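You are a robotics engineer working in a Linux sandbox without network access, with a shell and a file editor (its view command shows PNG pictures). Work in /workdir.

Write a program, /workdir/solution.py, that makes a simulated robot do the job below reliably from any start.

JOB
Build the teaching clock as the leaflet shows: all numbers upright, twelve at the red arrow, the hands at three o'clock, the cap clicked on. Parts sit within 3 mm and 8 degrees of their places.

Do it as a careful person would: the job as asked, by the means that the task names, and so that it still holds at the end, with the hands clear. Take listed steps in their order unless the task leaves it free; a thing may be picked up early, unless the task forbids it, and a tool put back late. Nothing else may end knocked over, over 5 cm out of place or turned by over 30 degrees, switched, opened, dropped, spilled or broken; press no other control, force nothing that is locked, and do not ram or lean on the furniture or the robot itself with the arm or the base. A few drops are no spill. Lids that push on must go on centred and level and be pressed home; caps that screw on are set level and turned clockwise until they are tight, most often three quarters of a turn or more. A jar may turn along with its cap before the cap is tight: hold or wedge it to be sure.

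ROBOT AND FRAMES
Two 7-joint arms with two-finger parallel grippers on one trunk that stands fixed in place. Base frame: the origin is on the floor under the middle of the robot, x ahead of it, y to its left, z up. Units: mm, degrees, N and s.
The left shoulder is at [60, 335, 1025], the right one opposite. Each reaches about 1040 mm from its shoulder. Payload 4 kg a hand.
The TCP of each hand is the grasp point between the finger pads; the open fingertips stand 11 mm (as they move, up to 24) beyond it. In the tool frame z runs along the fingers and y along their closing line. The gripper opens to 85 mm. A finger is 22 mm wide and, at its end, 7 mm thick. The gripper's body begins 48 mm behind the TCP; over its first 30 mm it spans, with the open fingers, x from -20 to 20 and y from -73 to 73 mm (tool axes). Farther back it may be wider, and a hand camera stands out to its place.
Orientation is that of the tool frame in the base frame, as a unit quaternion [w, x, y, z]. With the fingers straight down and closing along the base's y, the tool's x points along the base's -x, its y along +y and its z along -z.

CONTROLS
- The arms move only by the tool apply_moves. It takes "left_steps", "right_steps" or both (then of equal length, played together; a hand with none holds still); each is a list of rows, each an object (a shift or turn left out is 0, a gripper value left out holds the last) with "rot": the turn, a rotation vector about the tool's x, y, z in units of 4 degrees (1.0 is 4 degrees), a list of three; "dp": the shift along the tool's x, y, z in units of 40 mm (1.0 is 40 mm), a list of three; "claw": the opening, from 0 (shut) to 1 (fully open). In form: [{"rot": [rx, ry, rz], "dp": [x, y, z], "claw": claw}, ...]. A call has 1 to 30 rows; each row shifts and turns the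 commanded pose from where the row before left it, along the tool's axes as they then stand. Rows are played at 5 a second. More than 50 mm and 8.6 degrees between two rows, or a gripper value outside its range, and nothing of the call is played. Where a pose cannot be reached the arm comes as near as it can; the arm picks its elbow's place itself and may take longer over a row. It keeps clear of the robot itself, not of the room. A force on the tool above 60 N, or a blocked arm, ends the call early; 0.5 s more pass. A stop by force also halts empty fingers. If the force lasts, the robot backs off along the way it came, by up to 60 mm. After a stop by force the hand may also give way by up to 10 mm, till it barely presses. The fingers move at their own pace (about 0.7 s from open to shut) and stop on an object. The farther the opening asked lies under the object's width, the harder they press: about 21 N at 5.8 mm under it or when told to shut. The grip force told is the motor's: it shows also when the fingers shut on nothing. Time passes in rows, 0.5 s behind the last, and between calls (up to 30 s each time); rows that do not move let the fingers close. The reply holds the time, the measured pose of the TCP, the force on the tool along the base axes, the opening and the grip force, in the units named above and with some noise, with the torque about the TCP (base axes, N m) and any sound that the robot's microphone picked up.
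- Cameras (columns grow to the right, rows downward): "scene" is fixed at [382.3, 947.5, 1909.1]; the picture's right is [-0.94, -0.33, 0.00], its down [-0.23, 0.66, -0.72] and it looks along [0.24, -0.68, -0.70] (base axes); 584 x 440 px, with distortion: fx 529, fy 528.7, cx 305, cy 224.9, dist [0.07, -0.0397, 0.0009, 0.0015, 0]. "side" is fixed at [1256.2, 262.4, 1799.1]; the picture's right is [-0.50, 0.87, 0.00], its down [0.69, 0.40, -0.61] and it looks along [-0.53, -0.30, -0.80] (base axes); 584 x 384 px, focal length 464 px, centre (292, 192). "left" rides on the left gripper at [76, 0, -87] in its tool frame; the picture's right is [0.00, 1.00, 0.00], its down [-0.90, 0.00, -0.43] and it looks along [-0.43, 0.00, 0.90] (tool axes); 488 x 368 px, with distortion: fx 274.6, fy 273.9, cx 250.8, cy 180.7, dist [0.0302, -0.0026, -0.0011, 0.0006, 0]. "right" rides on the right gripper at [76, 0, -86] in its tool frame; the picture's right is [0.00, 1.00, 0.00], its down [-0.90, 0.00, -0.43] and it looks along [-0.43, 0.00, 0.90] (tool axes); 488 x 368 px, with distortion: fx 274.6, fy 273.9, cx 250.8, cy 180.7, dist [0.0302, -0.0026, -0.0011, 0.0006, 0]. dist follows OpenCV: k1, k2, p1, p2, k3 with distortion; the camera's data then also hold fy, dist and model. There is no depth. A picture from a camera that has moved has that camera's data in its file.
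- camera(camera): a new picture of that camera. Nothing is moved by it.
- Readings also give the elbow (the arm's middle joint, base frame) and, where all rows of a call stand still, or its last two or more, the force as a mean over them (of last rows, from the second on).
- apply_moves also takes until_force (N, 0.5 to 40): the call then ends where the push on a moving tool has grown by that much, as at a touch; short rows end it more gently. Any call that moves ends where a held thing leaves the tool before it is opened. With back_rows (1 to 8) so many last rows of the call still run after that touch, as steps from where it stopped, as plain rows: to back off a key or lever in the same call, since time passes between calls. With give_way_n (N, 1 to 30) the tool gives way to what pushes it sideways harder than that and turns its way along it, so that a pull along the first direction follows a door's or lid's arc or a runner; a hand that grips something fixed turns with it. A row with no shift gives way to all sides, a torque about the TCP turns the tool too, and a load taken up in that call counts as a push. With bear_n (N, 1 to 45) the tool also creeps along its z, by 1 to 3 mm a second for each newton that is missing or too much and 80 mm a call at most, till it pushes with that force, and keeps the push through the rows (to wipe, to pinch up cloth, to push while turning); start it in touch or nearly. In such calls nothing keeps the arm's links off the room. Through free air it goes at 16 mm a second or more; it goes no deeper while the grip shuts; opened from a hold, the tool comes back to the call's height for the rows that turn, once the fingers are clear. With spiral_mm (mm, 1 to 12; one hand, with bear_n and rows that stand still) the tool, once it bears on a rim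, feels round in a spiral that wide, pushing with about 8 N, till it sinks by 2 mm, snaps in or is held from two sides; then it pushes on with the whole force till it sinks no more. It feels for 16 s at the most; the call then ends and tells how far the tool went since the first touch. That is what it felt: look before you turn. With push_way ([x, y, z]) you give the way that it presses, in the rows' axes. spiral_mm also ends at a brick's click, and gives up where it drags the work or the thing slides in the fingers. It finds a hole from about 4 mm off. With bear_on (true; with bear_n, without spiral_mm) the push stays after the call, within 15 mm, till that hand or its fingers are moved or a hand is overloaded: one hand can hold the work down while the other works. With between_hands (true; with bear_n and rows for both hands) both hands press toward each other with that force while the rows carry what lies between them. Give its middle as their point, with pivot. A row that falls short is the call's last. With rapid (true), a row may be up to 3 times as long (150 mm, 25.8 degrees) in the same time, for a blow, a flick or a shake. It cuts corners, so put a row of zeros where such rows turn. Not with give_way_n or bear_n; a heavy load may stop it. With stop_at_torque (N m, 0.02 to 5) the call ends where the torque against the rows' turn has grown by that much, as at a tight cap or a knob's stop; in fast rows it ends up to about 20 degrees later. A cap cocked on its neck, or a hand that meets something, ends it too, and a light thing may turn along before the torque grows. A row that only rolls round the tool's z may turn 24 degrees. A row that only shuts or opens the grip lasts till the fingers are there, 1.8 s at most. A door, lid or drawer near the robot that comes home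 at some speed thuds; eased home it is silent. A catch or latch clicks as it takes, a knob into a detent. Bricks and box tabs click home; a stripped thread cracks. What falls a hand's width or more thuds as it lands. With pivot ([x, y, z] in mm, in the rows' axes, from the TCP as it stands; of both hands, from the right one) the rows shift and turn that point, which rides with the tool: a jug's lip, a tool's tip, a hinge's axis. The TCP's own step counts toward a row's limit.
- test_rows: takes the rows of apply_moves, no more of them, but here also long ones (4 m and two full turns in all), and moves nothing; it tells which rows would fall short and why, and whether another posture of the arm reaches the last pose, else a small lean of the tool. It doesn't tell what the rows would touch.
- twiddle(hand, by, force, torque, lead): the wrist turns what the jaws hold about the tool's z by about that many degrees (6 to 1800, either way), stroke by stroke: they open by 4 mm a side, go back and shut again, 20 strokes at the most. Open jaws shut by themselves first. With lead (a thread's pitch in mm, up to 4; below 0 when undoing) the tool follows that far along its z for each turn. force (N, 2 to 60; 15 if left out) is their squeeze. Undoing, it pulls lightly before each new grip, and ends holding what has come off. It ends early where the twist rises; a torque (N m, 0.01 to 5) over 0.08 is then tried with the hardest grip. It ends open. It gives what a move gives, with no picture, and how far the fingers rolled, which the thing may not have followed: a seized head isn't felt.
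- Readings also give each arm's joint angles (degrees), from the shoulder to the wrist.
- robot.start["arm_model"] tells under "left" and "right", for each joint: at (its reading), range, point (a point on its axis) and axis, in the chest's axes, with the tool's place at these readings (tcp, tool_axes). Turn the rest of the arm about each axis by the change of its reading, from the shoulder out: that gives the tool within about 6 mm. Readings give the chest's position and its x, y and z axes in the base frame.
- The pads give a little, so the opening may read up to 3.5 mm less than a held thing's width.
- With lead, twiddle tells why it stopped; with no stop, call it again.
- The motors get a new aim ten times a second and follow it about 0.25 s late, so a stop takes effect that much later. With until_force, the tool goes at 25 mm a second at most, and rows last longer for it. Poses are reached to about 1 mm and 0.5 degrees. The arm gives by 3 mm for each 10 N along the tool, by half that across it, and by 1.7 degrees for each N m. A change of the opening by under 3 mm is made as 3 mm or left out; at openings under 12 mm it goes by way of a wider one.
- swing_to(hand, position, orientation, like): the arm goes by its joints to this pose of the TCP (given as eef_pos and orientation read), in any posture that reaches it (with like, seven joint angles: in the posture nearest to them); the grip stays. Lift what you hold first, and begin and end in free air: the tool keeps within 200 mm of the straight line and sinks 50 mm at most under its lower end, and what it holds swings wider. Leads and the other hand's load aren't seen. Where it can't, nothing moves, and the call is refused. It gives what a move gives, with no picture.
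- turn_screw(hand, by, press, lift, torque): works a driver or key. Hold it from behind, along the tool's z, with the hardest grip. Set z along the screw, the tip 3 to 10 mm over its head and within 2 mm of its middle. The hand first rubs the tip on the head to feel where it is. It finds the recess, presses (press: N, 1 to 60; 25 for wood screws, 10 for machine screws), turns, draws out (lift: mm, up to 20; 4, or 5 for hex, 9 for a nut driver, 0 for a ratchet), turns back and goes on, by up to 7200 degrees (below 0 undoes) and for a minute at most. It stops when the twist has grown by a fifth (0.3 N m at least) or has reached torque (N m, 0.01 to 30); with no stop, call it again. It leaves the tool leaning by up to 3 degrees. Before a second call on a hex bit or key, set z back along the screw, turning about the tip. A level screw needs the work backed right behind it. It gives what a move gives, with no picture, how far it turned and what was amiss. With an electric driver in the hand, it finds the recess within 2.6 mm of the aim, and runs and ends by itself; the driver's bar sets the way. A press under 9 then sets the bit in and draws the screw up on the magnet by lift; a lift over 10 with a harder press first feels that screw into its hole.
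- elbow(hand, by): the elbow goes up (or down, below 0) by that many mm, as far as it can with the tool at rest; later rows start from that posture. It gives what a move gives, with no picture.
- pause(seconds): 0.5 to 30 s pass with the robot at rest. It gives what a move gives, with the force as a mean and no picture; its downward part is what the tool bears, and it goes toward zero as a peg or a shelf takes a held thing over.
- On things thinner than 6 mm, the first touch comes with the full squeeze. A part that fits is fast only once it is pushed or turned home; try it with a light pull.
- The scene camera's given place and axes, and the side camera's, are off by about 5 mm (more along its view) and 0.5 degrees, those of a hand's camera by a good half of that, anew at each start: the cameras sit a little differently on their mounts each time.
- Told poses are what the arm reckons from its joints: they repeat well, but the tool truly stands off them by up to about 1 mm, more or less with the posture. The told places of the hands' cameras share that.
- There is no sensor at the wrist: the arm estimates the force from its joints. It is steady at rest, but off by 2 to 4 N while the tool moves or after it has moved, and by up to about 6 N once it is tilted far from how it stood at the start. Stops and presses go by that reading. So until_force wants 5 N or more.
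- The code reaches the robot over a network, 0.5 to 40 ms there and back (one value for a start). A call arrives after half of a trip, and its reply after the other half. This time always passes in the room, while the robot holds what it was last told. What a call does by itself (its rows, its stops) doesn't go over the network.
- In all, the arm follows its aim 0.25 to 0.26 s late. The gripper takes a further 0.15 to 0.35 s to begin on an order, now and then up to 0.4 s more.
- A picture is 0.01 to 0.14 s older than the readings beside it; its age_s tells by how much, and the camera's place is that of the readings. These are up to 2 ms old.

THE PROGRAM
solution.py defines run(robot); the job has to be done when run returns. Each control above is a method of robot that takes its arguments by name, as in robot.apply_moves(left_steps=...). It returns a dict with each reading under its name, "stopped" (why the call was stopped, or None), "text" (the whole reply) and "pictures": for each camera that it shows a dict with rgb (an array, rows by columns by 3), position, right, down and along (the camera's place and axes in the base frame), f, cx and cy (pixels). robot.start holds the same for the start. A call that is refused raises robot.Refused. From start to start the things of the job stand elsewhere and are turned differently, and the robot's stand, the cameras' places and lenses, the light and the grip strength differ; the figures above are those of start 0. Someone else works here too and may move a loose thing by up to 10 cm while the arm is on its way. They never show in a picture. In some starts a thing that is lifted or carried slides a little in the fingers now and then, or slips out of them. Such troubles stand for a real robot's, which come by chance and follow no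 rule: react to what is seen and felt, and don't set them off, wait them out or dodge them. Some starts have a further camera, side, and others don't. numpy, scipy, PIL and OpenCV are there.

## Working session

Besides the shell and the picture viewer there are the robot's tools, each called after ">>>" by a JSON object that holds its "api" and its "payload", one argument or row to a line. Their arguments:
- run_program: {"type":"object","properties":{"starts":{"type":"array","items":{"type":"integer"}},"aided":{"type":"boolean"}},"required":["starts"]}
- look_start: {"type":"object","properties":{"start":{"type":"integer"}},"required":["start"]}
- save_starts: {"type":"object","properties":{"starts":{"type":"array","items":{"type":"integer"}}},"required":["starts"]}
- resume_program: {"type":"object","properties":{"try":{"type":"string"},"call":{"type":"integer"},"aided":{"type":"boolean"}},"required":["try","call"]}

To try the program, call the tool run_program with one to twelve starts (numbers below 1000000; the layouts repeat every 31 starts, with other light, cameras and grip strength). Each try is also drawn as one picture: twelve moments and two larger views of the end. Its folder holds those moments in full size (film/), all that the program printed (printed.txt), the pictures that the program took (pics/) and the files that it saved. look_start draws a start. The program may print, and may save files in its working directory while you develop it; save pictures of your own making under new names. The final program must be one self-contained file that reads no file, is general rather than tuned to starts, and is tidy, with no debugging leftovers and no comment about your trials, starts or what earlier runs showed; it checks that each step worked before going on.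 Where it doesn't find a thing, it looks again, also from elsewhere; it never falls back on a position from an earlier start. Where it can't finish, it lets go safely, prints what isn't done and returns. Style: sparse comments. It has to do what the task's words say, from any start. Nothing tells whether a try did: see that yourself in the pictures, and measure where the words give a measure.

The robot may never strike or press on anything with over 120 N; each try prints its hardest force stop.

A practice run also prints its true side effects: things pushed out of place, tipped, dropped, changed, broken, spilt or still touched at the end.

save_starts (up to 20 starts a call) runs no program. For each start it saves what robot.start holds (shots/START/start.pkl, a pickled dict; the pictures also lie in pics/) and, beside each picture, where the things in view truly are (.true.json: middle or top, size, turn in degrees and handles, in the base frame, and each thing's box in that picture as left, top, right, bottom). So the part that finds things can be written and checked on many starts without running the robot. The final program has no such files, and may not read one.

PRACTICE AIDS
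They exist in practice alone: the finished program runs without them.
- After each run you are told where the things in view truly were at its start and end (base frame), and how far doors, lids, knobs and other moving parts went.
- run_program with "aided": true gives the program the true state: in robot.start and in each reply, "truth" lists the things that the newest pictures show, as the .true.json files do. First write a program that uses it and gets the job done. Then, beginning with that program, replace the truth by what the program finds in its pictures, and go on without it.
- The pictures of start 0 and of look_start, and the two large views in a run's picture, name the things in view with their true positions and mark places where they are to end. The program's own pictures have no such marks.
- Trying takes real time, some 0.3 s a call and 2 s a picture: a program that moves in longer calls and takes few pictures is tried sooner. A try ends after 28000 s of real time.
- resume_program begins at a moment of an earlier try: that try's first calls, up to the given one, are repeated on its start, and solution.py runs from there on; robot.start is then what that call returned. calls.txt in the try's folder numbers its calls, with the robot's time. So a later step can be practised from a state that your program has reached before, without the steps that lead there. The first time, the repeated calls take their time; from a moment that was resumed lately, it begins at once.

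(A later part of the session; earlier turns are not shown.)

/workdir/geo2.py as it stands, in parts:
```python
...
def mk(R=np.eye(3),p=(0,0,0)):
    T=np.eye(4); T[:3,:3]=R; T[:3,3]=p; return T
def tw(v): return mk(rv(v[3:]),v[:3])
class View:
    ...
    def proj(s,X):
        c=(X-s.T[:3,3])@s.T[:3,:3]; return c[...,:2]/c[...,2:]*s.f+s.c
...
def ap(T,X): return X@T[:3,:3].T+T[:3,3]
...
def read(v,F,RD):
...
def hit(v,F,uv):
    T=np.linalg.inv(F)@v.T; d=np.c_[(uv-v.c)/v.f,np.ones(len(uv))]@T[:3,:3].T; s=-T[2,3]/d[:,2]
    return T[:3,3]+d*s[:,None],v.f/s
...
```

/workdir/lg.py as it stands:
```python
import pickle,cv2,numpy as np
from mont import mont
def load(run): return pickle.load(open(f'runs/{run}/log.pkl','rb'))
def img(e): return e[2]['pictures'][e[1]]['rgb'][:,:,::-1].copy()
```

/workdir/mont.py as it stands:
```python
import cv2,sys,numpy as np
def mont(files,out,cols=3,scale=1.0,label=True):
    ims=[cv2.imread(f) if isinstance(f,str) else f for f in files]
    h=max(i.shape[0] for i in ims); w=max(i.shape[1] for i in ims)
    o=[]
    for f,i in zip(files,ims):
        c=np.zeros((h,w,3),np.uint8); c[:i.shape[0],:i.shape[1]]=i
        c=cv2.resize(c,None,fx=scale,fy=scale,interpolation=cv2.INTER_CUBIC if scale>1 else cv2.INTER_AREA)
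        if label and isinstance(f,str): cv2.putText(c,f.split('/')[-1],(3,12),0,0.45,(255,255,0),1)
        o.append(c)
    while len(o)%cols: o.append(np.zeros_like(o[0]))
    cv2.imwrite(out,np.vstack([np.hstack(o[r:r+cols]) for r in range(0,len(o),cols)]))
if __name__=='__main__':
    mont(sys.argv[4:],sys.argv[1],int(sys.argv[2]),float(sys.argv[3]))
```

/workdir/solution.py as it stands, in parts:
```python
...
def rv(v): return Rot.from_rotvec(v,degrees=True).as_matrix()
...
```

>>> {"api": "run_program", "payload": {
  "starts": [0],
  "aided": true
}}

```text
start 0: the program ran to its end; ended at 67 s after 51 calls; force stops 0; side effects: none; picture: runs/007_start0/film.png
truly, at the start (base frame, mm): teaching clock face middle [666.0, 49.0, 878.0], turned -93.0 degrees; number seven block middle [586.0, 427.0, 872.0], turned -146.0 degrees; number two block middle [676.0, 343.0, 872.0], turned -48.0 degrees; number twelve block middle [719.0, 209.0, 863.0], turned 17.0 degrees; number nine block middle [793.0, 242.0, 872.0], turned -102.0 degrees; number four block middle [756.0, 290.0, 872.0], turned 69.0 degrees; number five block middle [543.0, 362.0, 860.0], turned 144.0 degrees; number one block middle [638.0, -122.0, 872.0], turned -34.0 degrees; number ten block middle [634.0, -337.0, 872.0], turned -103.0 degrees; number six block middle [695.0, -292.0, 872.0], turned 104.0 degrees; number eleven block middle [748.0, -337.0, 872.0], turned 16.0 degrees; number three block middle [559.0, -273.0, 868.0], turned -128.0 degrees; number eight block middle [693.0, -219.0, 872.0], turned 136.0 degrees; hour hand middle [777.0, 412.0, 865.0], turned -72.0 degrees; minute hand middle [741.0, -154.0, 865.0], turned -87.0 degrees; axle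 cap middle [796.0, -280.0, 867.0], turned 166.0 degrees
truly, at the end (base frame, mm): teaching clock face middle [666.0, 49.0, 878.0], turned -93.0 degrees; number seven block middle [586.0, 427.0, 872.0], turned -146.0 degrees; number two block middle [676.0, 343.0, 872.0], turned -48.0 degrees; number twelve block middle [719.0, 209.0, 863.0], turned 17.0 degrees; number nine block middle [793.0, 242.0, 872.0], turned -102.0 degrees; number four block middle [756.0, 290.0, 872.0], turned 69.0 degrees; number five block middle [543.0, 362.0, 860.0], turned 144.0 degrees; number one block middle [638.0, -122.0, 872.0], turned -34.0 degrees; number ten block middle [634.0, -337.0, 872.0], turned -103.0 degrees; number six block middle [695.0, -292.0, 872.0], turned 104.0 degrees; number eleven block middle [748.0, -337.0, 872.0], turned 16.0 degrees; number three block middle [559.0, -273.0, 868.0], turned -128.0 degrees; number eight block middle [693.0, -219.0, 872.0], turned 136.0 degrees; hour hand middle [777.0, 412.0, 865.0], turned -72.0 degrees; minute hand middle [741.0, -154.0, 865.0], turned -87.0 degrees; axle cap middle [796.0, -280.0, 867.0], turned 166.0 degrees
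[0.002, 0.99, -0.14, 0.0] [0.6, 0.8, -1.6] [-0.09, 0.15, 0.1] None 37.1
  back [560.8 190.1 876. ] [0.002, 0.99, -0.141, 0.0] [0.6, 0.6, -1.0] [-0.02, 0.15, 0.09] None 37.9
  back [561.  190.  877.1] [0.002, 0.99, -0.141, 0.0] [0.3, 1.4, -1.7] [-0.09, 0.16, 0.07] None 38.6
  back [560.  189.8 878.3] [0.002, 0.99, -0.14, 0.0] [0.6, 1.0, -2.1] [0.03, 0.23, 0.11] None 39.3
left rows 3 sim 1.1 real 1.2 err [ 0.3 -0.2 -1.1] [-0.22  0.35 -0.22] roll 0 [8.3, 40.3, 8.3, 72.1, -5.9, 68.3, 5.1] []
left rows 1 sim 0.7 real 1.0 err [-0.1 -0.5  1. ] [ 0.1  -0.35 -0.22] roll 0 [8.5, 41.3, 8.2, 75.2, -5.9, 63.6, 5.1] []
above [619.9 289.5 892. ] [-0.001, 0.999, -0.042, 0.003] [1.4, -0.1, -0.2] [-0.13, 0.35, 0.08] None 42.1
touch [620.4 289.9 882.8] [-0.002, 0.999, -0.042, 0.003] [1.3, 0.7, 0.5] [-0.21, 0.37, 0.01] stopped in row 4 (left hand): the force on the tool changed by as much as was asked; the commanded pose now lies on the row's line, as far along as the tool got 43.6
clock: 43.6
left_eef_pos: [620.4, 289.9, 882.8]
left_orientation: [-0.002, 0.999, -0.042, 0.003]
left_force: [1.3, 0.7, 0.5]
left_torque: [-0.21, 0.37, 0.01]
left_gripper_width: 0.0
left_finger_force: 15.3
left_joint angles: [8.4, 42.0, 8.1, 75.7, -5.9, 62.5, 5.1]
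left_elbow: [340.0, 293.8, 1336.8]

  back [620.6 290.  883.9] [-0.002, 0.999, -0.042, 0.003] [1.3, 0.7, -0.7] [-0.2, 0.28, -0.02] None 44.3
  back [620.5 289.8 884.9] [-0.002, 0.999, -0.042, 0.003] [0.9, 0.1, -1.1] [-0.1, 0.23, -0.06] None 45.1
  back [620.7 289.8 885.9] [-0.002, 0.999, -0.042, 0.003] [1.1, 0.2, -0.8] [-0.03, 0.25, -0.03] None 45.8
  back [620.7 290.1 886.9] [-0.002, 0.999, -0.042, 0.003] [1.3, 0.1, -0.4] [-0.01, 0.3, -0.03] None 46.5
left rows 7 sim 1.9 real 1.8 err [ 0.6 -1.2 -0.6] [ 0.44 -0.17  0.  ] roll 20 [34.9, 26.3, 3.5, 62.5, -1.0, 91.4, -18.7] []
right rows 4 sim 2.1 real 2.0 err [-0.8 -1.   0.5] [-0.22 -0.14 -0.18] roll 0 [-32.7, 12.7, -55.4, 82.2, 10.6, 90.4, -10.4] []
left rows 2 sim 0.9 real 0.8 err [-0.4  0.9  0. ] [-0.34  0.11  0.23] roll 32 [34.2, 28.9, 6.3, 52.6, -3.4, 98.6, -29.4] []
right rows 21 sim 5.5 real 4.3 err [-0.41  0.29 -0.55] [0.27 0.16 0.1 ] roll 86 [-51.5, 89.3, -98.9, 117.7, -50.1, 16.9, 132.2] []
pic 0 side 1.3
left rows 13 sim 3.1 real 2.6 err [0.7 0.7 0.1] [-0.08 -0.08 -0.  ] roll -58 [25.4, 29.8, -12.4, 51.8, 6.2, 98.7, 54.7] []
pic 1 front 0.6
left rows 25 sim 5.6 real 3.9 err [-0.2  0.5  0.1] [0.16 0.16 0.08] roll 122 [43.3, 29.9, 24.9, 52.6, -12.2, 99.8, -113.5] []
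pic 2 back 0.8
```

```bash
cd /workdir; head -n 48 runs/007*/printed.txt | cut -c1-170; python3 -c "
from lg import *
L=load('007_start0')
mont([img(e) for e in L],'tmp/a.png',3,1.35)
"
```

```text
right rows 24 sim 5.4 real 4.3 err [-0.1 -0.6  0.4] [ 0.32 -0.18 -0.24] roll 0 [-58.6, -6.2, -39.2, 97.9, -5.6, 76.9, 8.2] []
left rows 22 sim 4.9 real 4.4 err [ 0.3 -1.2 -0.3] [ 0.11 -0.02  0.08] roll 0 [26.1, 48.7, 5.0, 51.0, -3.7, 80.4, 2.3] []
arrive [ 0.3 -1.2 -0.3] [-0.001, 0.977, -0.212, 0.0] [-0.1, 2.3, 0.5] [-0.43, 0.17, 0.11] None 10.3
pause [ 0.2 -0.8  0.2] [-0.002, 0.977, -0.214, 0.001] [-0.1, 2.9, 0.6] [-0.51, 0.18, 0.17] None 11.3
pause [ 0.2 -0.8  0.1] [-0.002, 0.977, -0.214, 0.001] [0.0, 3.0, 0.6] [-0.5, 0.17, 0.18] None 12.3
[0, 0, 0] [ 0.2 -0.8  0.1] [-0.002, 0.977, -0.214, 0.001] [0.0, 2.9, 0.6] [-0.5, 0.19, 0.17] None 13.1
[0.5, 0, 0] [ 1.2 -0.4  0.3] [-0.002, 0.977, -0.214, 0.001] [-0.3, 3.0, -0.3] [-0.53, 0.08, 0.14] None 13.8
[0.5, 0, 0] [ 1.1 -0.4  0.2] [-0.002, 0.977, -0.214, 0.001] [-0.4, 3.0, -0.2] [-0.53, 0.06, 0.15] None 14.5
[-0.5, 0, 0] [ 1.1 -0.4  0.3] [-0.002, 0.977, -0.214, 0.001] [-0.3, 3.1, -0.2] [-0.55, 0.07, 0.14] None 15.2
[-0.5, 0, 0] [-0.1 -1.2  0.2] [-0.002, 0.977, -0.214, 0.001] [-0.1, 3.0, -0.3] [-0.48, 0.11, 0.15] None 16.0
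[0, 1, 0] [0.6 0.5 0.5] [-0.002, 0.977, -0.214, 0.001] [0.0, 2.5, 0.0] [-0.41, 0.06, 0.13] None 16.7
[0, -1, 0] [ 0.1 -0.7  0.4] [-0.002, 0.977, -0.214, 0.001] [0.6, 2.5, 0.7] [-0.4, 0.18, 0.06] None 17.4
[30, 0, 0] [30.2  0.2  1.3] [-0.001, 0.977, -0.213, 0.0] [1.0, 1.5, -0.3] [-0.37, 0.3, -0.03] None 18.1
[-30, 0, 0] [ 0.4 -0.4  0.3] [-0.002, 0.977, -0.214, 0.002] [-0.7, 1.8, -1.6] [-0.13, -0.06, 0.09] None 18.9
[0, 0, 0] [ 0.4 -0.4  0.3] [-0.002, 0.977, -0.214, 0.001] [-0.7, 0.9, -1.3] [-0.05, -0.08, 0.11] None 19.6
[0, 30, 0] [-0.1 29.   0.4] [0.0, 0.977, -0.214, 0.001] [0.3, 1.1, -1.8] [-0.31, 0.16, 0.1] None 20.3
[0, -30, 0] [-0.1 -1.  -0.4] [-0.002, 0.977, -0.214, 0.0] [-0.1, 0.5, -0.7] [-0.11, 0.05, 0.12] None 21.2
[0, 0, 0] [ 0.1 -0.7  0. ] [-0.002, 0.977, -0.214, 0.001] [0.2, 0.7, -0.7] [-0.13, 0.1, 0.12] None 21.9
pause [ 0.1 -0.7  0. ] [-0.002, 0.977, -0.214, 0.001] [0.0, 0.5, -0.7] [-0.11, 0.06, 0.11] None 23.5
left rows 1 sim 0.7 real 0.7 err [-0.3  0.2  0.6] [-0.06  0.25  0.33] roll 0 [25.7, 49.0, 4.5, 51.7, -3.7, 79.6, 2.1] []
left rows 1 sim 0.7 real 0.9 err [1.  0.  0.2] [ 0.06 -0.25 -0.14] roll 0 [25.9, 49.9, 4.4, 55.2, -3.3, 74.8, 2.5] []
above [632.   74.  904.2] [-0.001, 0.977, -0.214, 0.002] [1.0, 1.0, -0.3] [-0.17, 0.16, 0.14] None 24.9
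touch [631.5  73.5 894.9] [-0.002, 0.977, -0.214, 0.001] [0.7, 1.9, 0.6] [-0.31, 0.01, 0.21] stopped in row 14 (left hand): the force on the tool changed by as much as wa
clock: 28.2
left_eef_pos: [631.5, 73.5, 894.9]
left_orientation: [-0.002, 0.977, -0.214, 0.001]
left_force: [0.7, 1.9, 0.6]
left_torque: [-0.31, 0.01, 0.21]
left_gripper_width: 0.0
left_finger_force: 14.6
left_joint angles: [25.9, 50.3, 4.4, 56.1, -3.3, 73.6, 2.5]
left_elbow: [354.0, 193.0, 1293.1]

  back [631.6  73.6 895.7] [-0.002, 0.977, -0.214, 0.001] [0.7, 1.8, 0.4] [-0.25, 0.0, 0.22] None 28.9
  back [631.4  73.3 897. ] [-0.001, 0.977, -0.214, 0.002] [0.7, 1.3, -0.3] [-0.22, 0.05, 0.16] None 29.7
  back [631.5  73.5 898. ] [-0.002, 0.977, -0.214, 0.001] [1.2, 1.7, -0.4] [-0.28, 0.14, 0.18] None 30.4
  back [631.6  73.5 898.2] [-0.001, 0.977, -0.214, 0.002] [1.3, 1.6, -0.4] [-0.27, 0.16, 0.17] None 31.1
left rows 4 sim 1.6 real 1.7 err [ 0.   0.  -0.5] [-0.1   0.13  0.19] roll 0 [18.7, 35.3, 5.6, 83.1, -3.9, 61.9, 3.7] []
left rows 1 sim 0.7 real 1.2 err [ 0.7 -0.6 -0.8] [-0.1   0.13  0.07] roll 0 [18.6, 37.2, 5.3, 85.3, -4.0, 57.7, 3.9] []
above [560.7 189.4 881.2] [0.001, 0.99, -0.14, -0.001] [1.8, 1.1, 0.3] [-0.08, 0.44, 0.04] None 34.4
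touch [559.6 189.8 873.9] [0.001, 0.99, -0.14, -0.001] [-0.3, 1.1, -0.6] [-0.04, 0.09, 0.14] stopped in row 7 (left hand): the force on the tool changed by as much as was
clock: 36.4
left_eef_pos: [559.6, 189.8, 873.9]
left_orientation: [0.001, 0.99, -0.14, -0.001]
left_force: [-0.3, 1.1, -0.6]
left_torque: [-0.04, 0.09, 0.14]
left_gripper_width: 0.0
left_finger_force: 15.1
```

View /workdir/tmp/a.png

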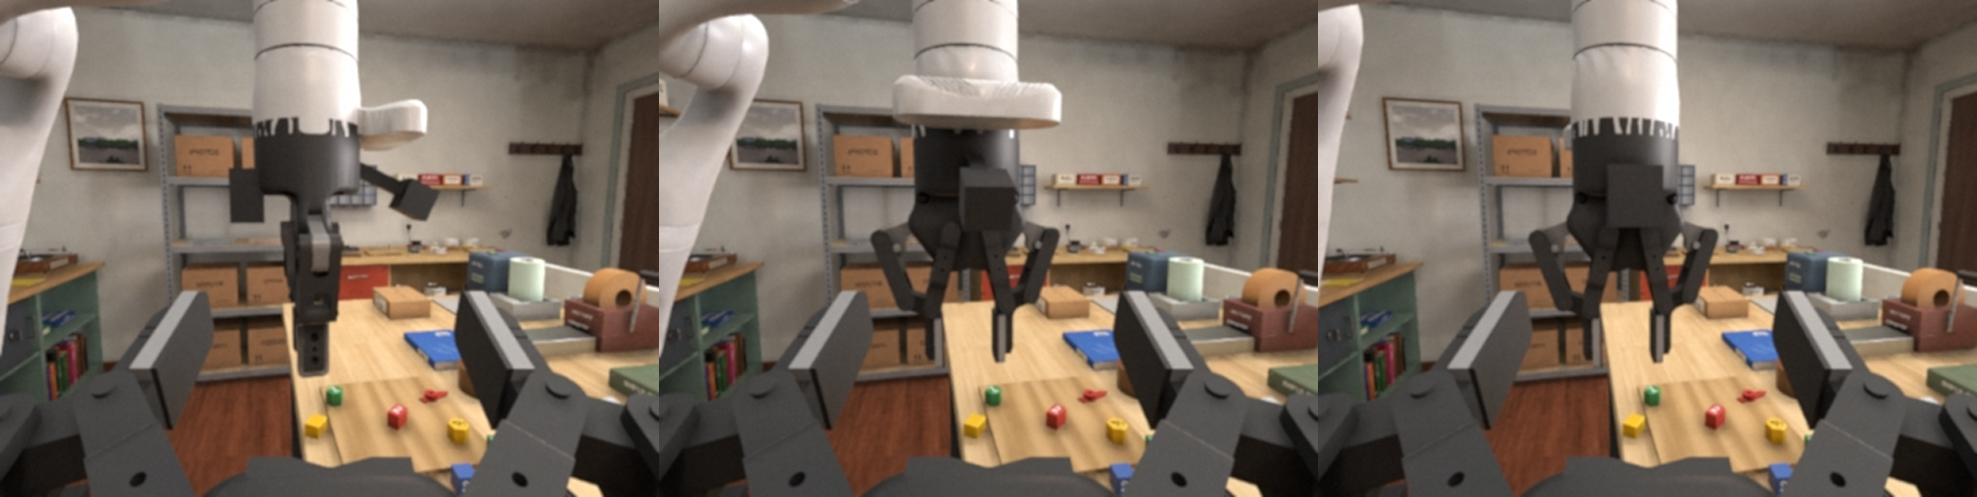

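```bash
cd /workdir
cat > geo3.py <<'E'
from geo2 import *
L=load('006_start0'); V=[View(e[2]['pictures'][e[1]]) for e in L]
x=pickle.load(open('tmp/cal6.pkl','rb'))
def setx(x):
    for v in V[:28]: v.T=v.told@tw(x[:6])
    return mk(rv([0,0,x[9]]),x[6:9])
F=setx(x); M=[read(v,F,x[10]) for v in V[:8]]
def res(x):
    F=setx(x); o=[[(x[8]-871)*1e3]]
    for v,(rim,tk,a) in zip(V,M):
        P,k=hit(v,F,rim); o.append((np.hypot(P[:,0],P[:,1])-x[10])*k)
        P,k=hit(v,F,tk); a=np.radians(a); o.append((P[:,0]*np.cos(a)-P[:,1]*np.sin(a))*k)
    return np.concatenate(o)
x[8]=871; s=least_squares(res,x,loss='soft_l1',f_scale=.3); x=s.x; print(x,s.fun.std()); F=setx(x)
pickle.dump(x,open('tmp/cal6b.pkl','wb'))
def rect(v,T,w,h,k=8):
    X,Y=np.meshgrid((np.arange(w*k)-w*k/2)/k,-(np.arange(h*k)-h*k/2)/k)
    uv=v.proj(ap(T,np.stack([X,Y,0*X],-1))).astype(np.float32)
    im=np.clip(cv2.remap(v.rgb,uv,None,cv2.INTER_CUBIC),0,255).astype(np.uint8)[:,:,::-1].copy()
    for g in range(-100,101,10):
        im[:,np.clip(w*k//2+g*k,0,w*k-1)][::4]=0; im[np.clip(h*k//2+g*k,0,h*k-1)][::4]=0
    return im
if __name__=='__main__':
  H=lambda z:mk(rv([0,0,-72]),[777,412,z])
  a=[rect(V[20],H(871),40,90),rect(V[20],H(862),40,90),rect(V[22],H(871),40,90),rect(V[22],H(862),40,90),rect(V[21],H(871),40,90),rect(V[21],H(862),40,90)]
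  L4=load('004_start0') if 0 else None
  b=[cv2.resize(np.clip(V[i].rgb[y-40:y+40,x0-40:x0+40,::-1],0,255).astype(np.uint8),(480,480),interpolation=cv2.INTER_CUBIC) for i,x0,y in((8,254,141),(11,250,144),(12,248,144),(29,241,176))]
  cv2.imwrite('tmp/a.png',np.vstack([np.hstack(a),np.hstack(b)]))
E
python3 geo3.py 2>&1 | grep -v Warn
```

```text
[ -0.32  -1.03  -2.72  -0.17  -0.06   0.24 665.95  48.71 871.   -92.48  73.16] 0.29413813323864646
```

View /workdir/tmp/a.png

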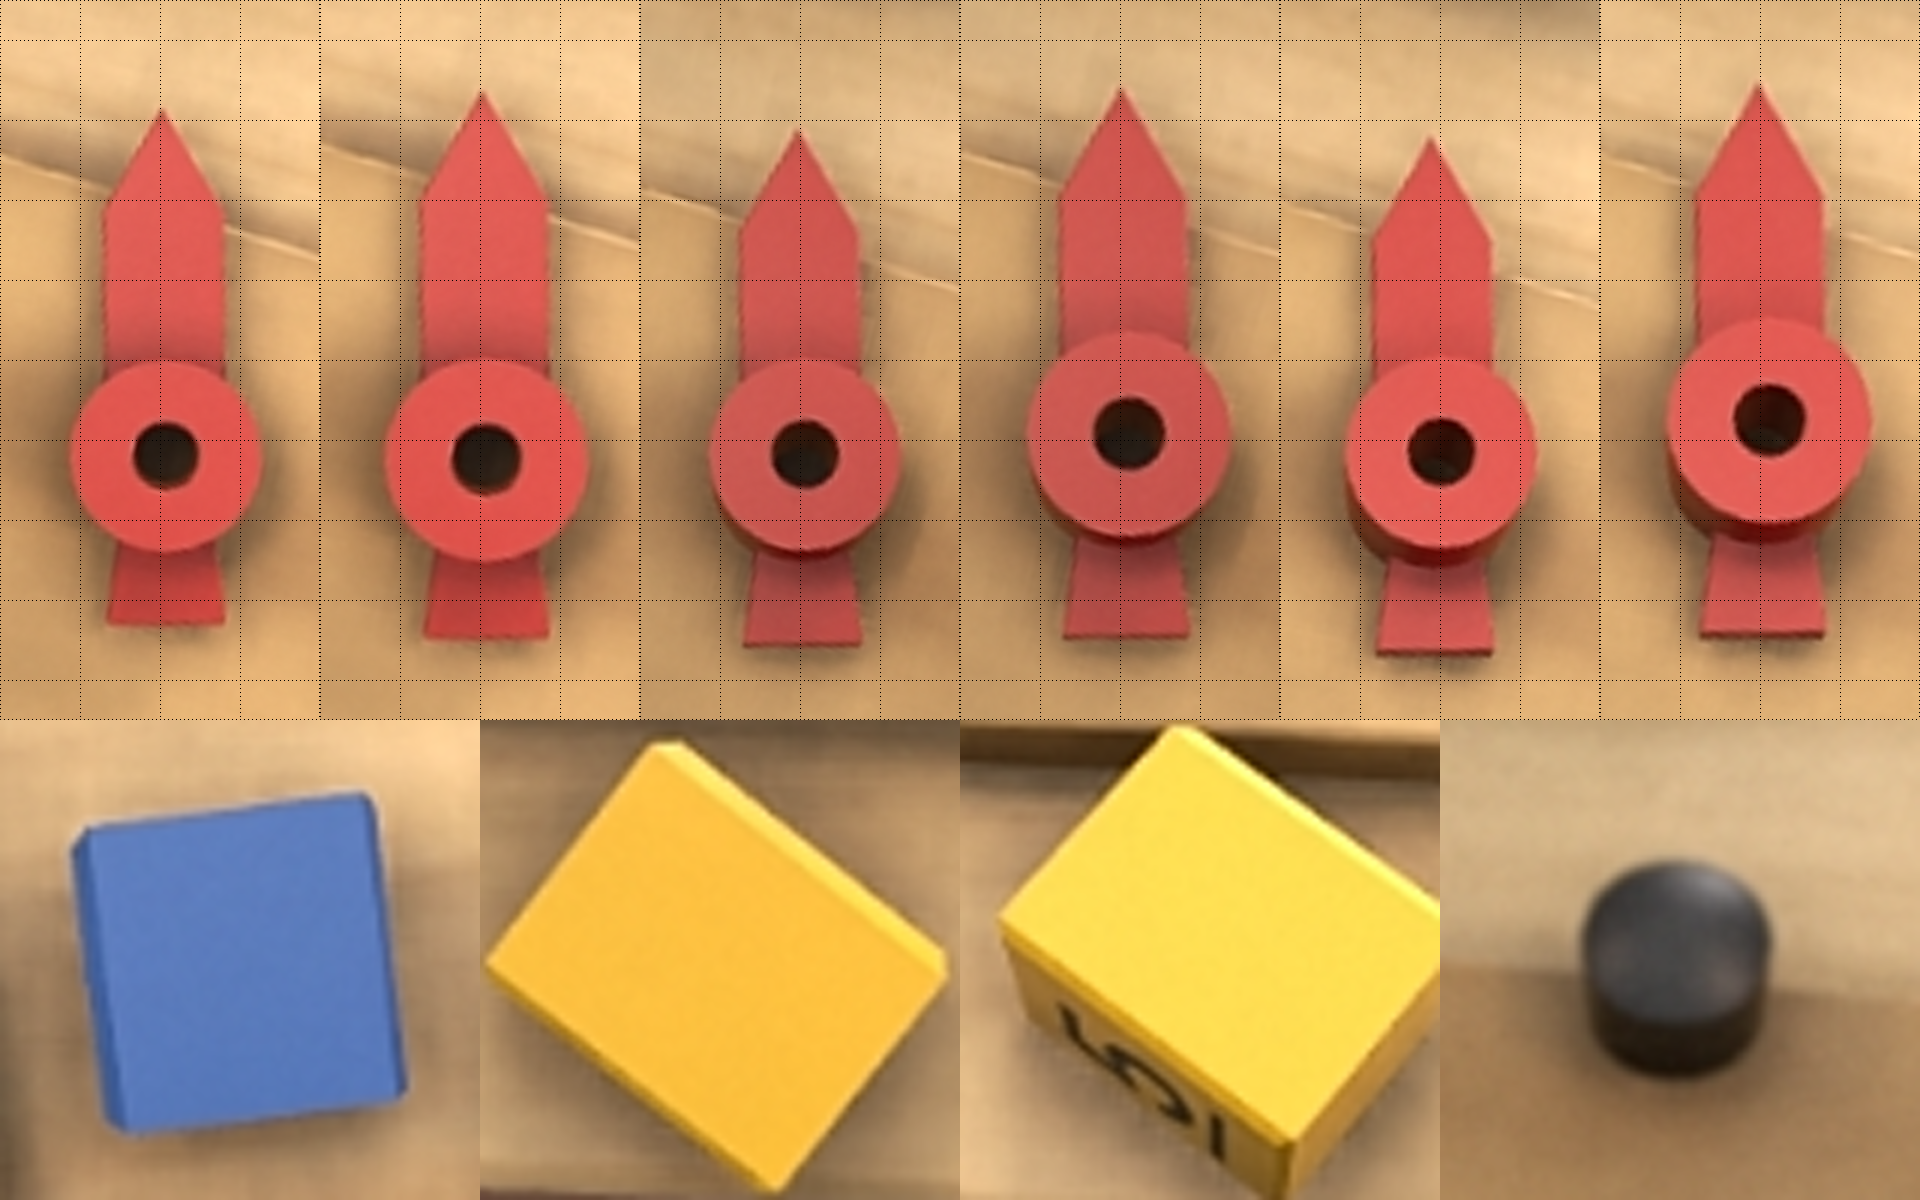

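```bash
cd /workdir; cat > src/a_geom.py <<'E'
"""Builds the teaching clock in the leaflet's order: blocks 1 to 12, hour hand, minute hand, cap.

Poses are 4 x 4 matrices in the base frame; lengths are in mm and angles in degrees.
"""
import cv2
import numpy as np
from scipy.optimize import least_squares
from scipy.spatial.transform import Rotation

UP = np.array([0.0, 0.0, 1.0])
DOWNWARD = np.diag([1.0, -1.0, -1.0])

# The clock face. Its frame lies on the dial, with y toward twelve.
BENCH_HEIGHT = 850.0
FACE_RADIUS, FACE_HEIGHT, DIAL_RADIUS = 124.0, 21.0, 73.2
POCKET_RING, POCKET_DEPTH = 95.0, 12.0
AXLE_RADIUS, AXLE_HEIGHT = 4.0, 34.5
BOARD_HEIGHT = 9.0

# The hand: how far the fingertips stand beyond the TCP, and the full opening.
FINGERTIP, FULL_OPENING = 24.0, 85.0


class Trouble(Exception):
    """A step did not work out."""


# ---------------------------------------------------------------- geometry

def norm(v):
    return np.linalg.norm(v, axis=-1)


def unit(v):
    return v / np.maximum(norm(v), 1e-9)[..., None]


def dot(a, b):
    return (a * b).sum(-1)


def wrap(angle):
    return (angle + 180) % 360 - 180


def angle_between(a, b):
    return np.degrees(np.arccos(np.clip(dot(unit(a), unit(b)), -1, 1)))


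def rotation(vector):
    vector = np.asarray(vector, float)
    matrix = Rotation.from_rotvec(vector.reshape(-1, 3), degrees=True).as_matrix()
    return matrix.reshape(vector.shape[:-1] + (3, 3))


def rotvec(matrix):
    return Rotation.from_matrix(matrix).as_rotvec(degrees=True)


def yawed(angle):
    return rotation(np.multiply.outer(angle, UP))


def frame(R=np.eye(3), p=(0, 0, 0)):
    p = np.asarray(p, float)
    T = np.zeros(np.broadcast_shapes(R.shape[:-2], p.shape[:-1]) + (4, 4))
    T[..., :3, :3], T[..., :3, 3], T[..., 3, 3] = R, p, 1
    return T


def inverse(T):
    return np.linalg.inv(T)


def origin(T):
    return T[..., :3, 3]


def carry(T, points):
    return points @ np.swapaxes(T[..., :3, :3], -1, -2) + T[..., None, :3, 3]


def shifted(T, by):
    return frame(T[..., :3, :3], origin(T) + by)


def nudged(T, step):
    """T shifted by step[:3] and turned about its own origin by step[3:]."""
    return frame(rotation(step[..., 3:]) @ T[..., :3, :3], origin(T) + step[..., :3])


def offset(T, reference):
    """The step that nudges the reference onto T."""
    turn = rotvec(T[..., :3, :3] @ np.swapaxes(reference[..., :3, :3], -1, -2))
    return np.concatenate([origin(T) - origin(reference), turn], -1)


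def aligning(a, b):
    """The least rotation that takes direction a to direction b."""
    return rotation(unit(np.cross(a, b) + [1e-7, 0, 0]) * angle_between(a, b)[..., None])


def polar(radius, angle, z=0.0):
    """Points at a clockwise angle from the y axis."""
    a = np.radians(angle)
    return np.stack(np.broadcast_arrays(radius * np.sin(a), radius * np.cos(a), z), -1)


def lattice(*axes):
    return np.stack(np.meshgrid(*axes, indexing="ij"), -1).astype(float)


E
cat > src/c_dial.py <<'E'
# ---------------------------------------------------------------- the clock face in pictures

def rough_face(view, height):
    """Looks for a white disc in a wooden ring and for its red arrow; gives the face's pose or None."""
    below = view.ground([view.centre], height)[0]
    reach = np.arange(-330, 331, 3)
    points = lattice(reach, reach, [0])[:, :, 0] + below
    rgb = view.colours(points)
    seen = np.isfinite(rgb[..., 0]).astype(np.float32)
    white = np.nan_to_num(rgb.min(-1)) / np.percentile(view.rgb.min(-1), 99)
    radius = norm(lattice(*[np.arange(-120, 121, 3)] * 2))
    means = []
    for inner, outer in ((10, 45), (52, 69), (78, 118)):
        ring = ((radius > inner) & (radius < outer)).astype(np.float32)
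        share, total = (cv2.filter2D(a, -1, ring / ring.sum(), borderType=cv2.BORDER_CONSTANT)
                        for a in (seen, white.astype(np.float32)))
        means.append(np.where(share > 0.7, total / np.maximum(share, 0.1), np.nan))
    score = np.nan_to_num(means[1] - means[2]) * (means[0] > 0.6)
    for _ in range(3):
        peak = np.unravel_index(score.argmax(), score.shape)
        if score[peak] < 0.15:
            break
        centre = points[peak]
        score[norm(points - centre) < 60] = 0
        angles = np.arange(0, 360, 1.5)
        band = view.colours(centre + polar(np.linspace(60, 68, 5), angles[:, None]))
        red = np.nan_to_num((band[..., 0] - 1.5 * band[..., 1]) / (band[..., 0] + 20)).clip(0).sum(1)
        red = sum(np.roll(red, k) for k in range(-3, 4))
        if red.max() > 0.5:
            face = frame(yawed(-angles[red.argmax()]), centre)
            face = locate_face(view, face, slack=6.0, enough=60)
            if face is not None:
                return face
    return None


def dial_marks(view, face):
    """Pixels on the dial's rim and on its minute ticks, with the ticks' angles."""
    angles, across = np.arange(3, 360, 6.0), np.linspace(-4, 4, 33)
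    rgb = np.nan_to_num(view.colours(carry(face, polar(DIAL_RADIUS + across, angles[:, None]))))
    white, wood = rgb[:, :4].mean(1), rgb[:, -4:].mean(1)
    share = (rgb[..., 2] - wood[:, 2:]) / np.maximum(white - wood, 1)[:, 2:]
    radius = DIAL_RADIUS - 4.125 + 0.25 * share.sum(1)
    good = ((white[:, 2] > 1.25 * wood[:, 2] + 5) & (white[:, 2] > 0.7 * white[:, 2].max())
            & (wood[:, 0] > 0.45 * white[:, 0]) & (wood[:, 1] > 0.55 * wood[:, 0])
            & (abs(radius - DIAL_RADIUS) < 3.2) & (rgb.min((1, 2)) > 0))
    rim = view.project(carry(face, polar(radius, angles)))[good]

    angles, across = np.arange(6, 360, 6.0), np.linspace(-2.6, 2.6, 27)
    strips = polar(np.linspace(66.5, 70, 6), (angles[:, None] + across)[..., None])
    rgb = np.nan_to_num(view.colours(carry(face, strips))).mean(2)
    grey = rgb[..., :2].mean(-1)
    paper = np.maximum(grey[:, :3].mean(1), grey[:, -3:].mean(1))
    ink = paper[:, None] - grey
    ink = (ink - 0.3 * ink.max(1, keepdims=True)).clip(1e-6)
    middle = (ink * across).sum(1) / ink.sum(1)
    good = ((np.minimum(grey[:, 0], grey[:, -1]) > 0.85 * paper) & (ink.max(1) > 0.025 * paper)
            & (rgb[:, [0, -1], 2].min(1) > 0.7 * rgb[..., 2].max()))
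    ticks = view.project(carry(face, polar(68.25, angles + middle)))[good]
    return rim, ticks, angles[good]


def dial_errors(view, face, marks):
    """How far, in pixels, the marks lie from where that pose of the face puts them."""
    rim, ticks, angles = marks
    camera = inverse(face) @ view.pose
    rays = view.rays(np.vstack([rim, ticks])) @ camera[:3, :3].T
    depth = -camera[2, 3] / rays[:, 2]
    points = origin(camera) + rays * depth[:, None]
    radial = norm(points[:len(rim)]) - DIAL_RADIUS
    sideways = dot(points[len(rim):], polar(1, angles + 90))
    return np.concatenate([radial, sideways]) * view.focal / depth


def locate_face(view, guess, slack=0.8, enough=24):
    """Refines the face's pose from one picture; slack is the doubt about its height."""
    def level(x):
        return nudged(guess, np.r_[x[:3], 0, 0, x[3]])

    def errors(x):
        return np.r_[dial_errors(view, level(x), marks), x[2] / slack, 0.02 * x]

    x = np.zeros(4)
    for _ in range(5):
        marks = dial_marks(view, level(x))
        if len(marks[0]) < 6:
            return None
        x, before = least_squares(errors, x, loss="cauchy", f_scale=0.5).x, x
        if norm(x - before) < 0.1:
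            break
    fitting = abs(errors(x)[:-5]) < 0.8
    if fitting.sum() < max(enough, 0.7 * len(fitting)) or fitting[len(marks[0]):].sum() < 8:
        return None
    return level(x)


def calibrate(lens, views, face, height=None):
    """Solves for the error of the camera's mount and for the face's pose from several pictures."""
    marks = []
    for view in views:
        seen = locate_face(view, face, slack=4.0)
        if seen is None:
            seen = rough_face(view, face[2, 3])
        if seen is not None:
            marks.append((view, dial_marks(view, seen)))
    if len(marks) < 3:
        raise Trouble("the dial is not seen well enough to calibrate the camera")

    def posed(x):
        lens.error = nudged(np.eye(4), x[:6])
        return nudged(face, np.r_[x[6:9], 0, 0, x[9]])

    def errors(x):
        pose = posed(x)
        touched = 0 if height is None else 30 * (pose[2, 3] - height)
        fits = [dial_errors(view, pose, m) for view, m in marks]
        return np.concatenate([np.tanh(np.concatenate(fits) / 3) * 3, x[:3] / 2, x[3:6] * 5, [touched]])

    start = np.r_[offset(lens.error, np.eye(4)), np.zeros(4)]
    fit = least_squares(errors, start)
    if np.median(abs(fit.fun)) > 0.6:
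        raise Trouble("the pictures of the dial do not agree")
    return posed(fit.x)


E
cat > src/b_view.py <<'E'
# ---------------------------------------------------------------- pictures

class Lens:
    """A camera's calibration: the error of its told pose, in its own frame."""

    def __init__(self):
        self.error = np.eye(4)


class View:
    """A picture with its distortion taken out."""

    def __init__(self, picture, lens):
        self.lens = lens
        self.focal, self.centre = picture["f"], np.array([picture["cx"], picture["cy"]])
        self.size = picture["rgb"].shape[1::-1]
        ideal = np.array([[self.focal, 0, picture["cx"]], [0, self.focal, picture["cy"]], [0, 0, 1]])
        real = ideal.copy()
        real[1, 1] = picture.get("fy", self.focal)
        distortion = np.array(picture.get("dist", np.zeros(5)), float)
        maps = cv2.initUndistortRectifyMap(real, distortion, None, ideal, self.size, cv2.CV_32FC1)
        self.rgb = cv2.remap(picture["rgb"].astype(np.float32), *maps, cv2.INTER_CUBIC,
                             borderMode=cv2.BORDER_REPLICATE).clip(1, 255)
        axes = np.column_stack([picture[k] for k in ("right", "down", "along")])
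        self.told = frame(Rotation.from_matrix(axes).as_matrix(), picture["position"])

    @property
    def pose(self):
        return self.told @ self.lens.error

    @property
    def eye(self):
        return origin(self.pose)

    def project(self, points):
        pose = self.pose
        local = (points - origin(pose)) @ pose[:3, :3]
        return local[..., :2] / np.maximum(local[..., 2:], 1e-3) * self.focal + self.centre

    def rays(self, pixels):
        flat = (np.asarray(pixels, float) - self.centre) / self.focal
        return np.concatenate([flat, np.ones_like(flat[..., :1])], -1)

    def ground(self, pixels, height):
        """Where the pixels' rays meet a level plane."""
        rays = self.rays(pixels) @ self.pose[:3, :3].T
        return self.eye + rays * ((height - self.eye[2]) / np.minimum(rays[..., 2:], -1e-3))

    def colours(self, points):
        return sample(self.rgb, self.project(points))


def sample(image, pixels):
    """Bilinear values of an image; not a number outside it."""
    flat = np.clip(pixels, -9, 9999).reshape(-1, 2).astype(np.float32)
    padded = np.zeros((-(-max(len(flat), 1) // 1024) * 1024, 2), np.float32)
    padded[:len(flat)] = flat
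    values = cv2.remap(image, padded.reshape(-1, 1024, 2), None, cv2.INTER_LINEAR, borderValue=(np.nan,) * 4)
    return values.reshape(len(padded), -1)[:len(flat)].reshape(pixels.shape[:-1] + image.shape[2:])


E
cat > src/f_arm.py <<'E'
# ---------------------------------------------------------------- the arms

class Link:
    """The robot with its newest readings."""

    def __init__(self, robot):
        self.robot, self.readings = robot, robot.start

    def call(self, control, **arguments):
        try:
            reply = getattr(self.robot, control)(**arguments)
        except self.robot.Refused as refusal:
            raise Trouble(f"{control} was refused: {refusal}")
        if "clock" in reply:
            self.readings = reply
        return reply


class Arm:
    def __init__(self, link, side):
        self.link, self.side, self.lens = link, side, Lens()
        start = link.robot.start
        model = start["arm_model"][side]
        joints = np.array(model["point"])
        self.shoulder = joints[1] + start["chest position"]
        self.upper, self.fore = norm(joints[3] - joints[1]), norm(joints[5] - joints[3])
        self.wrist = norm(model["tcp"] - joints[5])
        self.span = self.upper + self.fore
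        self.base_sense = np.sign(model["axis"][0][2])
        self.roll_sense = -np.sign(np.dot(model["axis"][6], model["tool_axes"][2]))
        self.aim = self.pose
        self.mount = inverse(self.pose) @ View(start["pictures"][side], self.lens).told
        self.rest = self.leaning(self.shoulder + [290, 0.35 * self.shoulder[1], 85], 0, 0)

    def reading(self, name):
        return self.link.readings[f"{self.side}_{name}"]

    @property
    def pose(self):
        turn = Rotation.from_quat(np.roll(self.reading("orientation"), -1))
        return frame(turn.as_matrix(), self.reading("eef_pos"))

    @property
    def opening(self):
        return self.reading("gripper_width")

    def to_wrist(self, T):
        return origin(T) - self.wrist * T[..., :3, 2] - self.shoulder

    def bearing(self, T):
        reach = self.to_wrist(T)
        return np.degrees(np.arctan2(reach[..., 1], reach[..., 0]))

    def posture(self, T):
        """With the elbow up: the stretch of the arm and the twist, bend and roll of the wrist."""
        reach = self.to_wrist(T)
        stretch, along = norm(reach), unit(reach)
        above = unit(UP - along * along[..., 2:])
        part = (stretch ** 2 + self.upper ** 2 - self.fore ** 2) / (2 * stretch)
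        rise = np.sqrt((self.upper ** 2 - part ** 2).clip(0))
        forearm = unit(reach - part[..., None] * along - rise[..., None] * above)
        x, y, z = (T[..., :3, k] for k in range(3))
        side = np.cross(above, along)
        twist = np.degrees(np.arctan2(dot(z, side), dot(z, np.cross(side, forearm))))
        roll = np.degrees(np.arctan2(dot(forearm, y), dot(forearm, x)))
        return stretch, twist, angle_between(forearm, z), roll

    def strain(self, T):
        """The cost of a tool pose; infinite where it is out of comfortable reach."""
        stretch, twist, bend, roll = self.posture(T)
        spare = self.span - stretch
        fine = (spare > 7) & (stretch > 330) & (bend > 24) & (bend < 110) & (abs(twist) < 95) & (abs(roll) < 158)
        cost = (((35 - spare) / 28).clip(0) ** 2 + ((45 - bend) / 25).clip(0) ** 2
                + ((bend - 95) / 20).clip(0) ** 2 + 0.6 * (roll / 158) ** 4)
        return np.where(fine, cost, np.inf)

    def within_reach(self, T):
        reach = self.to_wrist(T)
        excess = (norm(reach) - self.span + 5).clip(0)
        return shifted(T, -unit(reach * [1, 1, 0]) * 1.1 * excess[..., None])

    def leaning(self, point, lean, roll):
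        """A tool pose at the point, with the fingers leaning away from the shoulder."""
        axis = unit(np.cross(point - self.shoulder, UP))
        return self.from_coordinates(np.r_[point, lean * axis[:2], roll])

    def coordinates(self, T, roll_near=None):
        """Place, lean and roll; straight lines in these keep off the last joint's stop."""
        lean = aligning(-UP, T[:3, 2])
        x = lean.T @ T[:3, 0]
        roll = np.degrees(np.arctan2(x[1], x[0])) - self.bearing(T)
        near = self.posture(T)[3] if roll_near is None else roll_near
        return np.r_[origin(T), rotvec(lean)[:2], near + wrap(roll - near)]

    def from_coordinates(self, c):
        lean = rotation(c[..., 3:] * [1, 1, 0])
        yaw = c[..., 5] + self.bearing(frame(lean @ DOWNWARD, c[..., :3]))
        return frame(lean @ yawed(yaw) @ DOWNWARD, c[..., :3])

    def line(self, waypoints, step):
        """Poses from the present aim through the waypoints, a row apart."""
        here = self.coordinates(self.aim, self.roll_sense * self.reading("joint angles")[6])
        poses = [self.aim[None]]
        for waypoint in waypoints:
            there = self.coordinates(waypoint)
            probe = self.from_coordinates(np.linspace(here, there, 9))
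            steps = offset(probe[1:], probe[:-1])
            rows = 8 * max(norm(steps[:, :3]).max() / step, norm(steps[:, 3:]).max() / 8.0)
            poses.append(self.from_coordinates(np.linspace(here, there, int(rows) + 2)[1:]))
            here = there
        return np.concatenate(poses)

    def play(self, poses, opening=None, **options):
        """Plays the poses as rows; gives the reason if the robot stopped early."""
        rows = []
        for step in inverse(poses[:-1]) @ poses[1:]:
            rows.append({"dp": (origin(step) / 40).tolist(), "rot": (rotvec(step[:3, :3]) / 4).tolist()})
        if opening is not None:
            rows[0]["claw"] = float(np.clip(opening / FULL_OPENING, 0, 1))
        for first in range(0, len(rows), 30):
            stopped = self.link.call("apply_moves", **{f"{self.side}_steps": rows[first:first + 30]}, **options)["stopped"]
            if stopped:
                break
        astray = norm(origin(self.pose) - origin(poses[-1])) > 3
        self.aim = self.pose if stopped or astray else poses[-1]
        return stopped or ("the arm fell short" if astray else None)

    def move(self, *waypoints, step=45, **options):
        return self.play(self.line(waypoints, step), **options)

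    def grip(self, opening):
        self.play(np.array([self.aim] * 2), opening)

    def swing(self, T):
        """Goes to the pose by the joints, in the posture with the elbow up."""
        stretch, _, bend, roll = self.posture(T)
        elbow = 2 * np.degrees(np.arccos(min(stretch / self.span, 1)))
        like = [self.base_sense * self.bearing(T), 30, 0, elbow, 0, bend, self.roll_sense * roll]
        self.link.call("swing_to", hand=self.side, position=origin(T).tolist(), like=[float(a) for a in like],
                       orientation=np.roll(Rotation.from_matrix(T[:3, :3]).as_quat(), 1).tolist())
        self.aim = self.pose

    def contorted(self):
        joints = self.reading("joint angles")
        return abs(joints[0]) > 100 or abs(joints[4]) > 125 or joints[5] < 5

    def picture(self):
        view = View(self.link.call("camera", camera=self.side)["pictures"][self.side], self.lens)
        view.tool, view.opening = view.told @ inverse(self.mount), self.opening
        return view

    def viewpoints(self, target, distance):
        """Tool poses that show the target above the fingers, with the direction of each view."""
        leans = np.vstack([[0, 0, 0], polar(np.array([[14], [28]]), np.arange(0, 360, 45)).reshape(-1, 3)])
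        turns = (rotation(leans)[:, None] @ yawed(np.arange(0, 360, 30)) @ DOWNWARD).reshape(-1, 3, 3)
        sight = turns @ self.mount[:3, :3] @ unit(np.array([0, -0.12, 1]))
        return frame(turns, target - distance * sight - turns @ origin(self.mount)), sight


E
cat > build.sh <<'E'
#!/bin/bash
cd /workdir; cat src/*.py > clock.py; cat clock.py "$@" > solution.py
E
chmod +x build.sh
cat > ex_collect.py <<'E'
import pickle, time
np.set_printoptions(precision=2,suppress=True,linewidth=200)
def run(robot):
    link=Link(robot); arms={s:Arm(link,s) for s in('left','right')}
    log=[]; cam=robot.camera
    class Spy:
        start=robot.start; Refused=robot.Refused
        def __getattr__(s,n): return getattr(robot,n)
        def camera(s,camera):
            r=cam(camera=camera); log.append([camera,r['pictures'][camera],{k:v for k,v in link.readings.items() if k not in('pictures',)},None]); return r
    link.robot=Spy()
    T={t['name']:np.array(t['centre']) for t in robot.start['truth']}
    def mv(a,P,**k):
        s=a.move(P,**k)
        if s or a.contorted(): print('MOVE',s,a.reading('joint angles'),np.array(a.posture(P)))
    def snap(a,tag):
        v=a.picture(); log[-1][3]=tag; return v
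    def look(a,t,D,tilt,avoid=()):
        P,S=a.viewpoints(t,D); o=offset(P,a.aim)
        c=a.strain(P)+norm(o[:,:3])/150+abs(a.posture(P)[3]-a.posture(a.aim)[3])/90+abs(angle_between(S,-UP)-tilt)/8
        for s in avoid: c+=(60-angle_between(S,s)).clip(0)/8
        i=c.argmin(); mv(a,P[i]); return S[i]
    try:
      for a in arms.values():
        if a.contorted(): a.swing(a.rest); print('swing',a.reading('joint angles'))
      mv(arms['right'],arms['right'].rest)
      face=None
      for side,a in arms.items():
        if face is None:
            look(a,np.array([640,100,871.]),370,10); v=snap(a,'find'); face=rough_face(v,871); print('rough',None if face is None else offset(face,np.eye(4)))
            if face is None: face=frame(yawed(-90),T['teaching clock face']-[0,0,7])
        views=[]
        for roll in (-100,0,100):
            R=a.leaning(origin(face),22,roll)[:3,:3]
            sight=R@a.mount[:3,:3]@unit(np.array([0,-.2,1]))
            mv(a,frame(R,origin(face)-235*sight-R@origin(a.mount))); views.append(snap(a,'cal'))
        try: face=calibrate(a.lens,views,face); print(side,'free',offset(face,np.eye(4)),offset(a.lens.error,np.eye(4)))
        except Trouble as e: print(e)
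        spot=origin(face)+38*unit((a.shoulder-origin(face))*[1,1,0])
        for lean in range(0,40,5):
            P=a.leaning(spot,lean,0); P=shifted(P,-24*P[:3,2]+UP*11*np.sin(np.radians(lean)))
            if a.strain(shifted(P,50*UP))<.8: break
        mv(a,shifted(P,60*UP),opening=0); mv(a,shifted(P,8*UP)); s=a.move(shifted(P,-8*UP),step=2,until_force=6)
        z=carry(a.pose,np.array([[-11,0,24],[11,0,24.]]))[:,2].min(); print('touch',lean,z,bool(s))
        mv(a,shifted(P,80*UP)); a.grip(85)
        try: face=calibrate(a.lens,views,face,z); print(side,'fixed',offset(face,np.eye(4)),offset(a.lens.error,np.eye(4)))
        except Trouble as e: print(e)
        log.append([side,None,dict(error=a.lens.error,face=face),'result'])
        sg=1 if side=='left' else -1
        for dx,dy in ((-80,200),(80,200),(80,390),(-80,390)):
            look(a,np.array([640+dx,face[1,3]+sg*dy*(1 if sg>0 else .9),860]),330,15); snap(a,'survey')
        todo=[n for n in T if 'face' not in n and (T[n][1]-face[1,3])*sg>0]
        while todo:
            n=min(todo,key=lambda n:norm(T[n]-origin(a.aim))); todo.remove(n)
            s=look(a,T[n],215,33); snap(a,n); look(a,T[n],215,33,[s]); snap(a,n)
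        mv(a,shifted(a.within_reach(shifted(a.aim,80*UP)),0)); mv(a,a.rest)
    finally:
        pickle.dump(dict(log=log,start=robot.start),open('log.pkl','wb'))
E
./build.sh ex_collect.py; python3 - <<'E'
import sys; sys.path.insert(0,'/workdir')
from clock import *
from lg import *
np.set_printoptions(precision=2,suppress=True,linewidth=200)
L=load('006_start0'); lens=Lens(); V=[View(e[2]['pictures']['left'],lens) for e in L[:8]]
for v in V:
    f=rough_face(v,871); print(None if f is None else offset(f,np.eye(4)))
f=calibrate(lens,V[1:4],rough_face(V[0],871),871); print(offset(f,np.eye(4)),offset(lens.error,np.eye(4)))
for v in V:
    g=locate_face(v,f); print(None if g is None else offset(g,f))
class R: start=pickle.load(open('/workdir/shots/0/start.pkl','rb'))
for s in('left','right'):
    a=Arm(Link(R),s); print(np.array(a.posture(a.pose)),a.roll_sense,a.base_sense,a.coordinates(a.pose),a.strain(a.rest),len(a.line([a.rest],45)),np.array(a.posture(a.leaning(np.array([600,0,900]),20,70))))
E
```

```text
None
[665.43  48.47 868.2   -0.    -0.   -92.21]
[666.38  46.3  869.09  -0.    -0.   -92.2 ]
[666.95  49.88 868.6   -0.    -0.   -92.27]
[667.39  47.64 868.79  -0.    -0.   -92.25]
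None
None
NoneTraceback (most recent call last):
  File "<stdin>", line 8, in <module>
  File "/workdir/clock.py", line 274, in calibrate
    seen = locate_face(view, face, slack=4.0)
  File "/workdir/clock.py", line 258, in locate_face
    marks = dial_marks(view, level(x))
                             ~~~~~^^^
  File "/workdir/clock.py", line 251, in level
    return nudged(guess, np.r_[x[:3], 0, 0, x[3]])
  File "/workdir/clock.py", line 89, in nudged
    return frame(rotation(step[..., 3:]) @ T[..., :3, :3], origin(T) + step[..., :3])
                                           ~^^^^^^^^^^^^^
TypeError: 'NoneType' object is not subscriptable
```

```bash
cd /workdir; python3 - <<'E'
import sys; sys.path.insert(0,'/workdir')
import clock
from clock import *
from lg import *
np.set_printoptions(precision=2,suppress=True,linewidth=200)
L=load('006_start0'); lens=Lens(); V=[View(e[2]['pictures']['left'],lens) for e in L[:8]]
old=clock.locate_face
def lf(v,f,**k):
    r=old(v,f,**k); m=dial_marks(v,f); print('  try',offset(f,np.eye(4)),len(m[0]),len(m[1]),r is not None); return r
clock.locate_face=lf
for i in (0,1,7): print(i); rough_face(V[i],871)
E
```

```text
0
  try [664.48  44.96 871.     0.     0.   -88.5 ] 47 49 False
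1
  try [662.56  46.84 871.     0.     0.   -90.  ] 46 45 True
7
```

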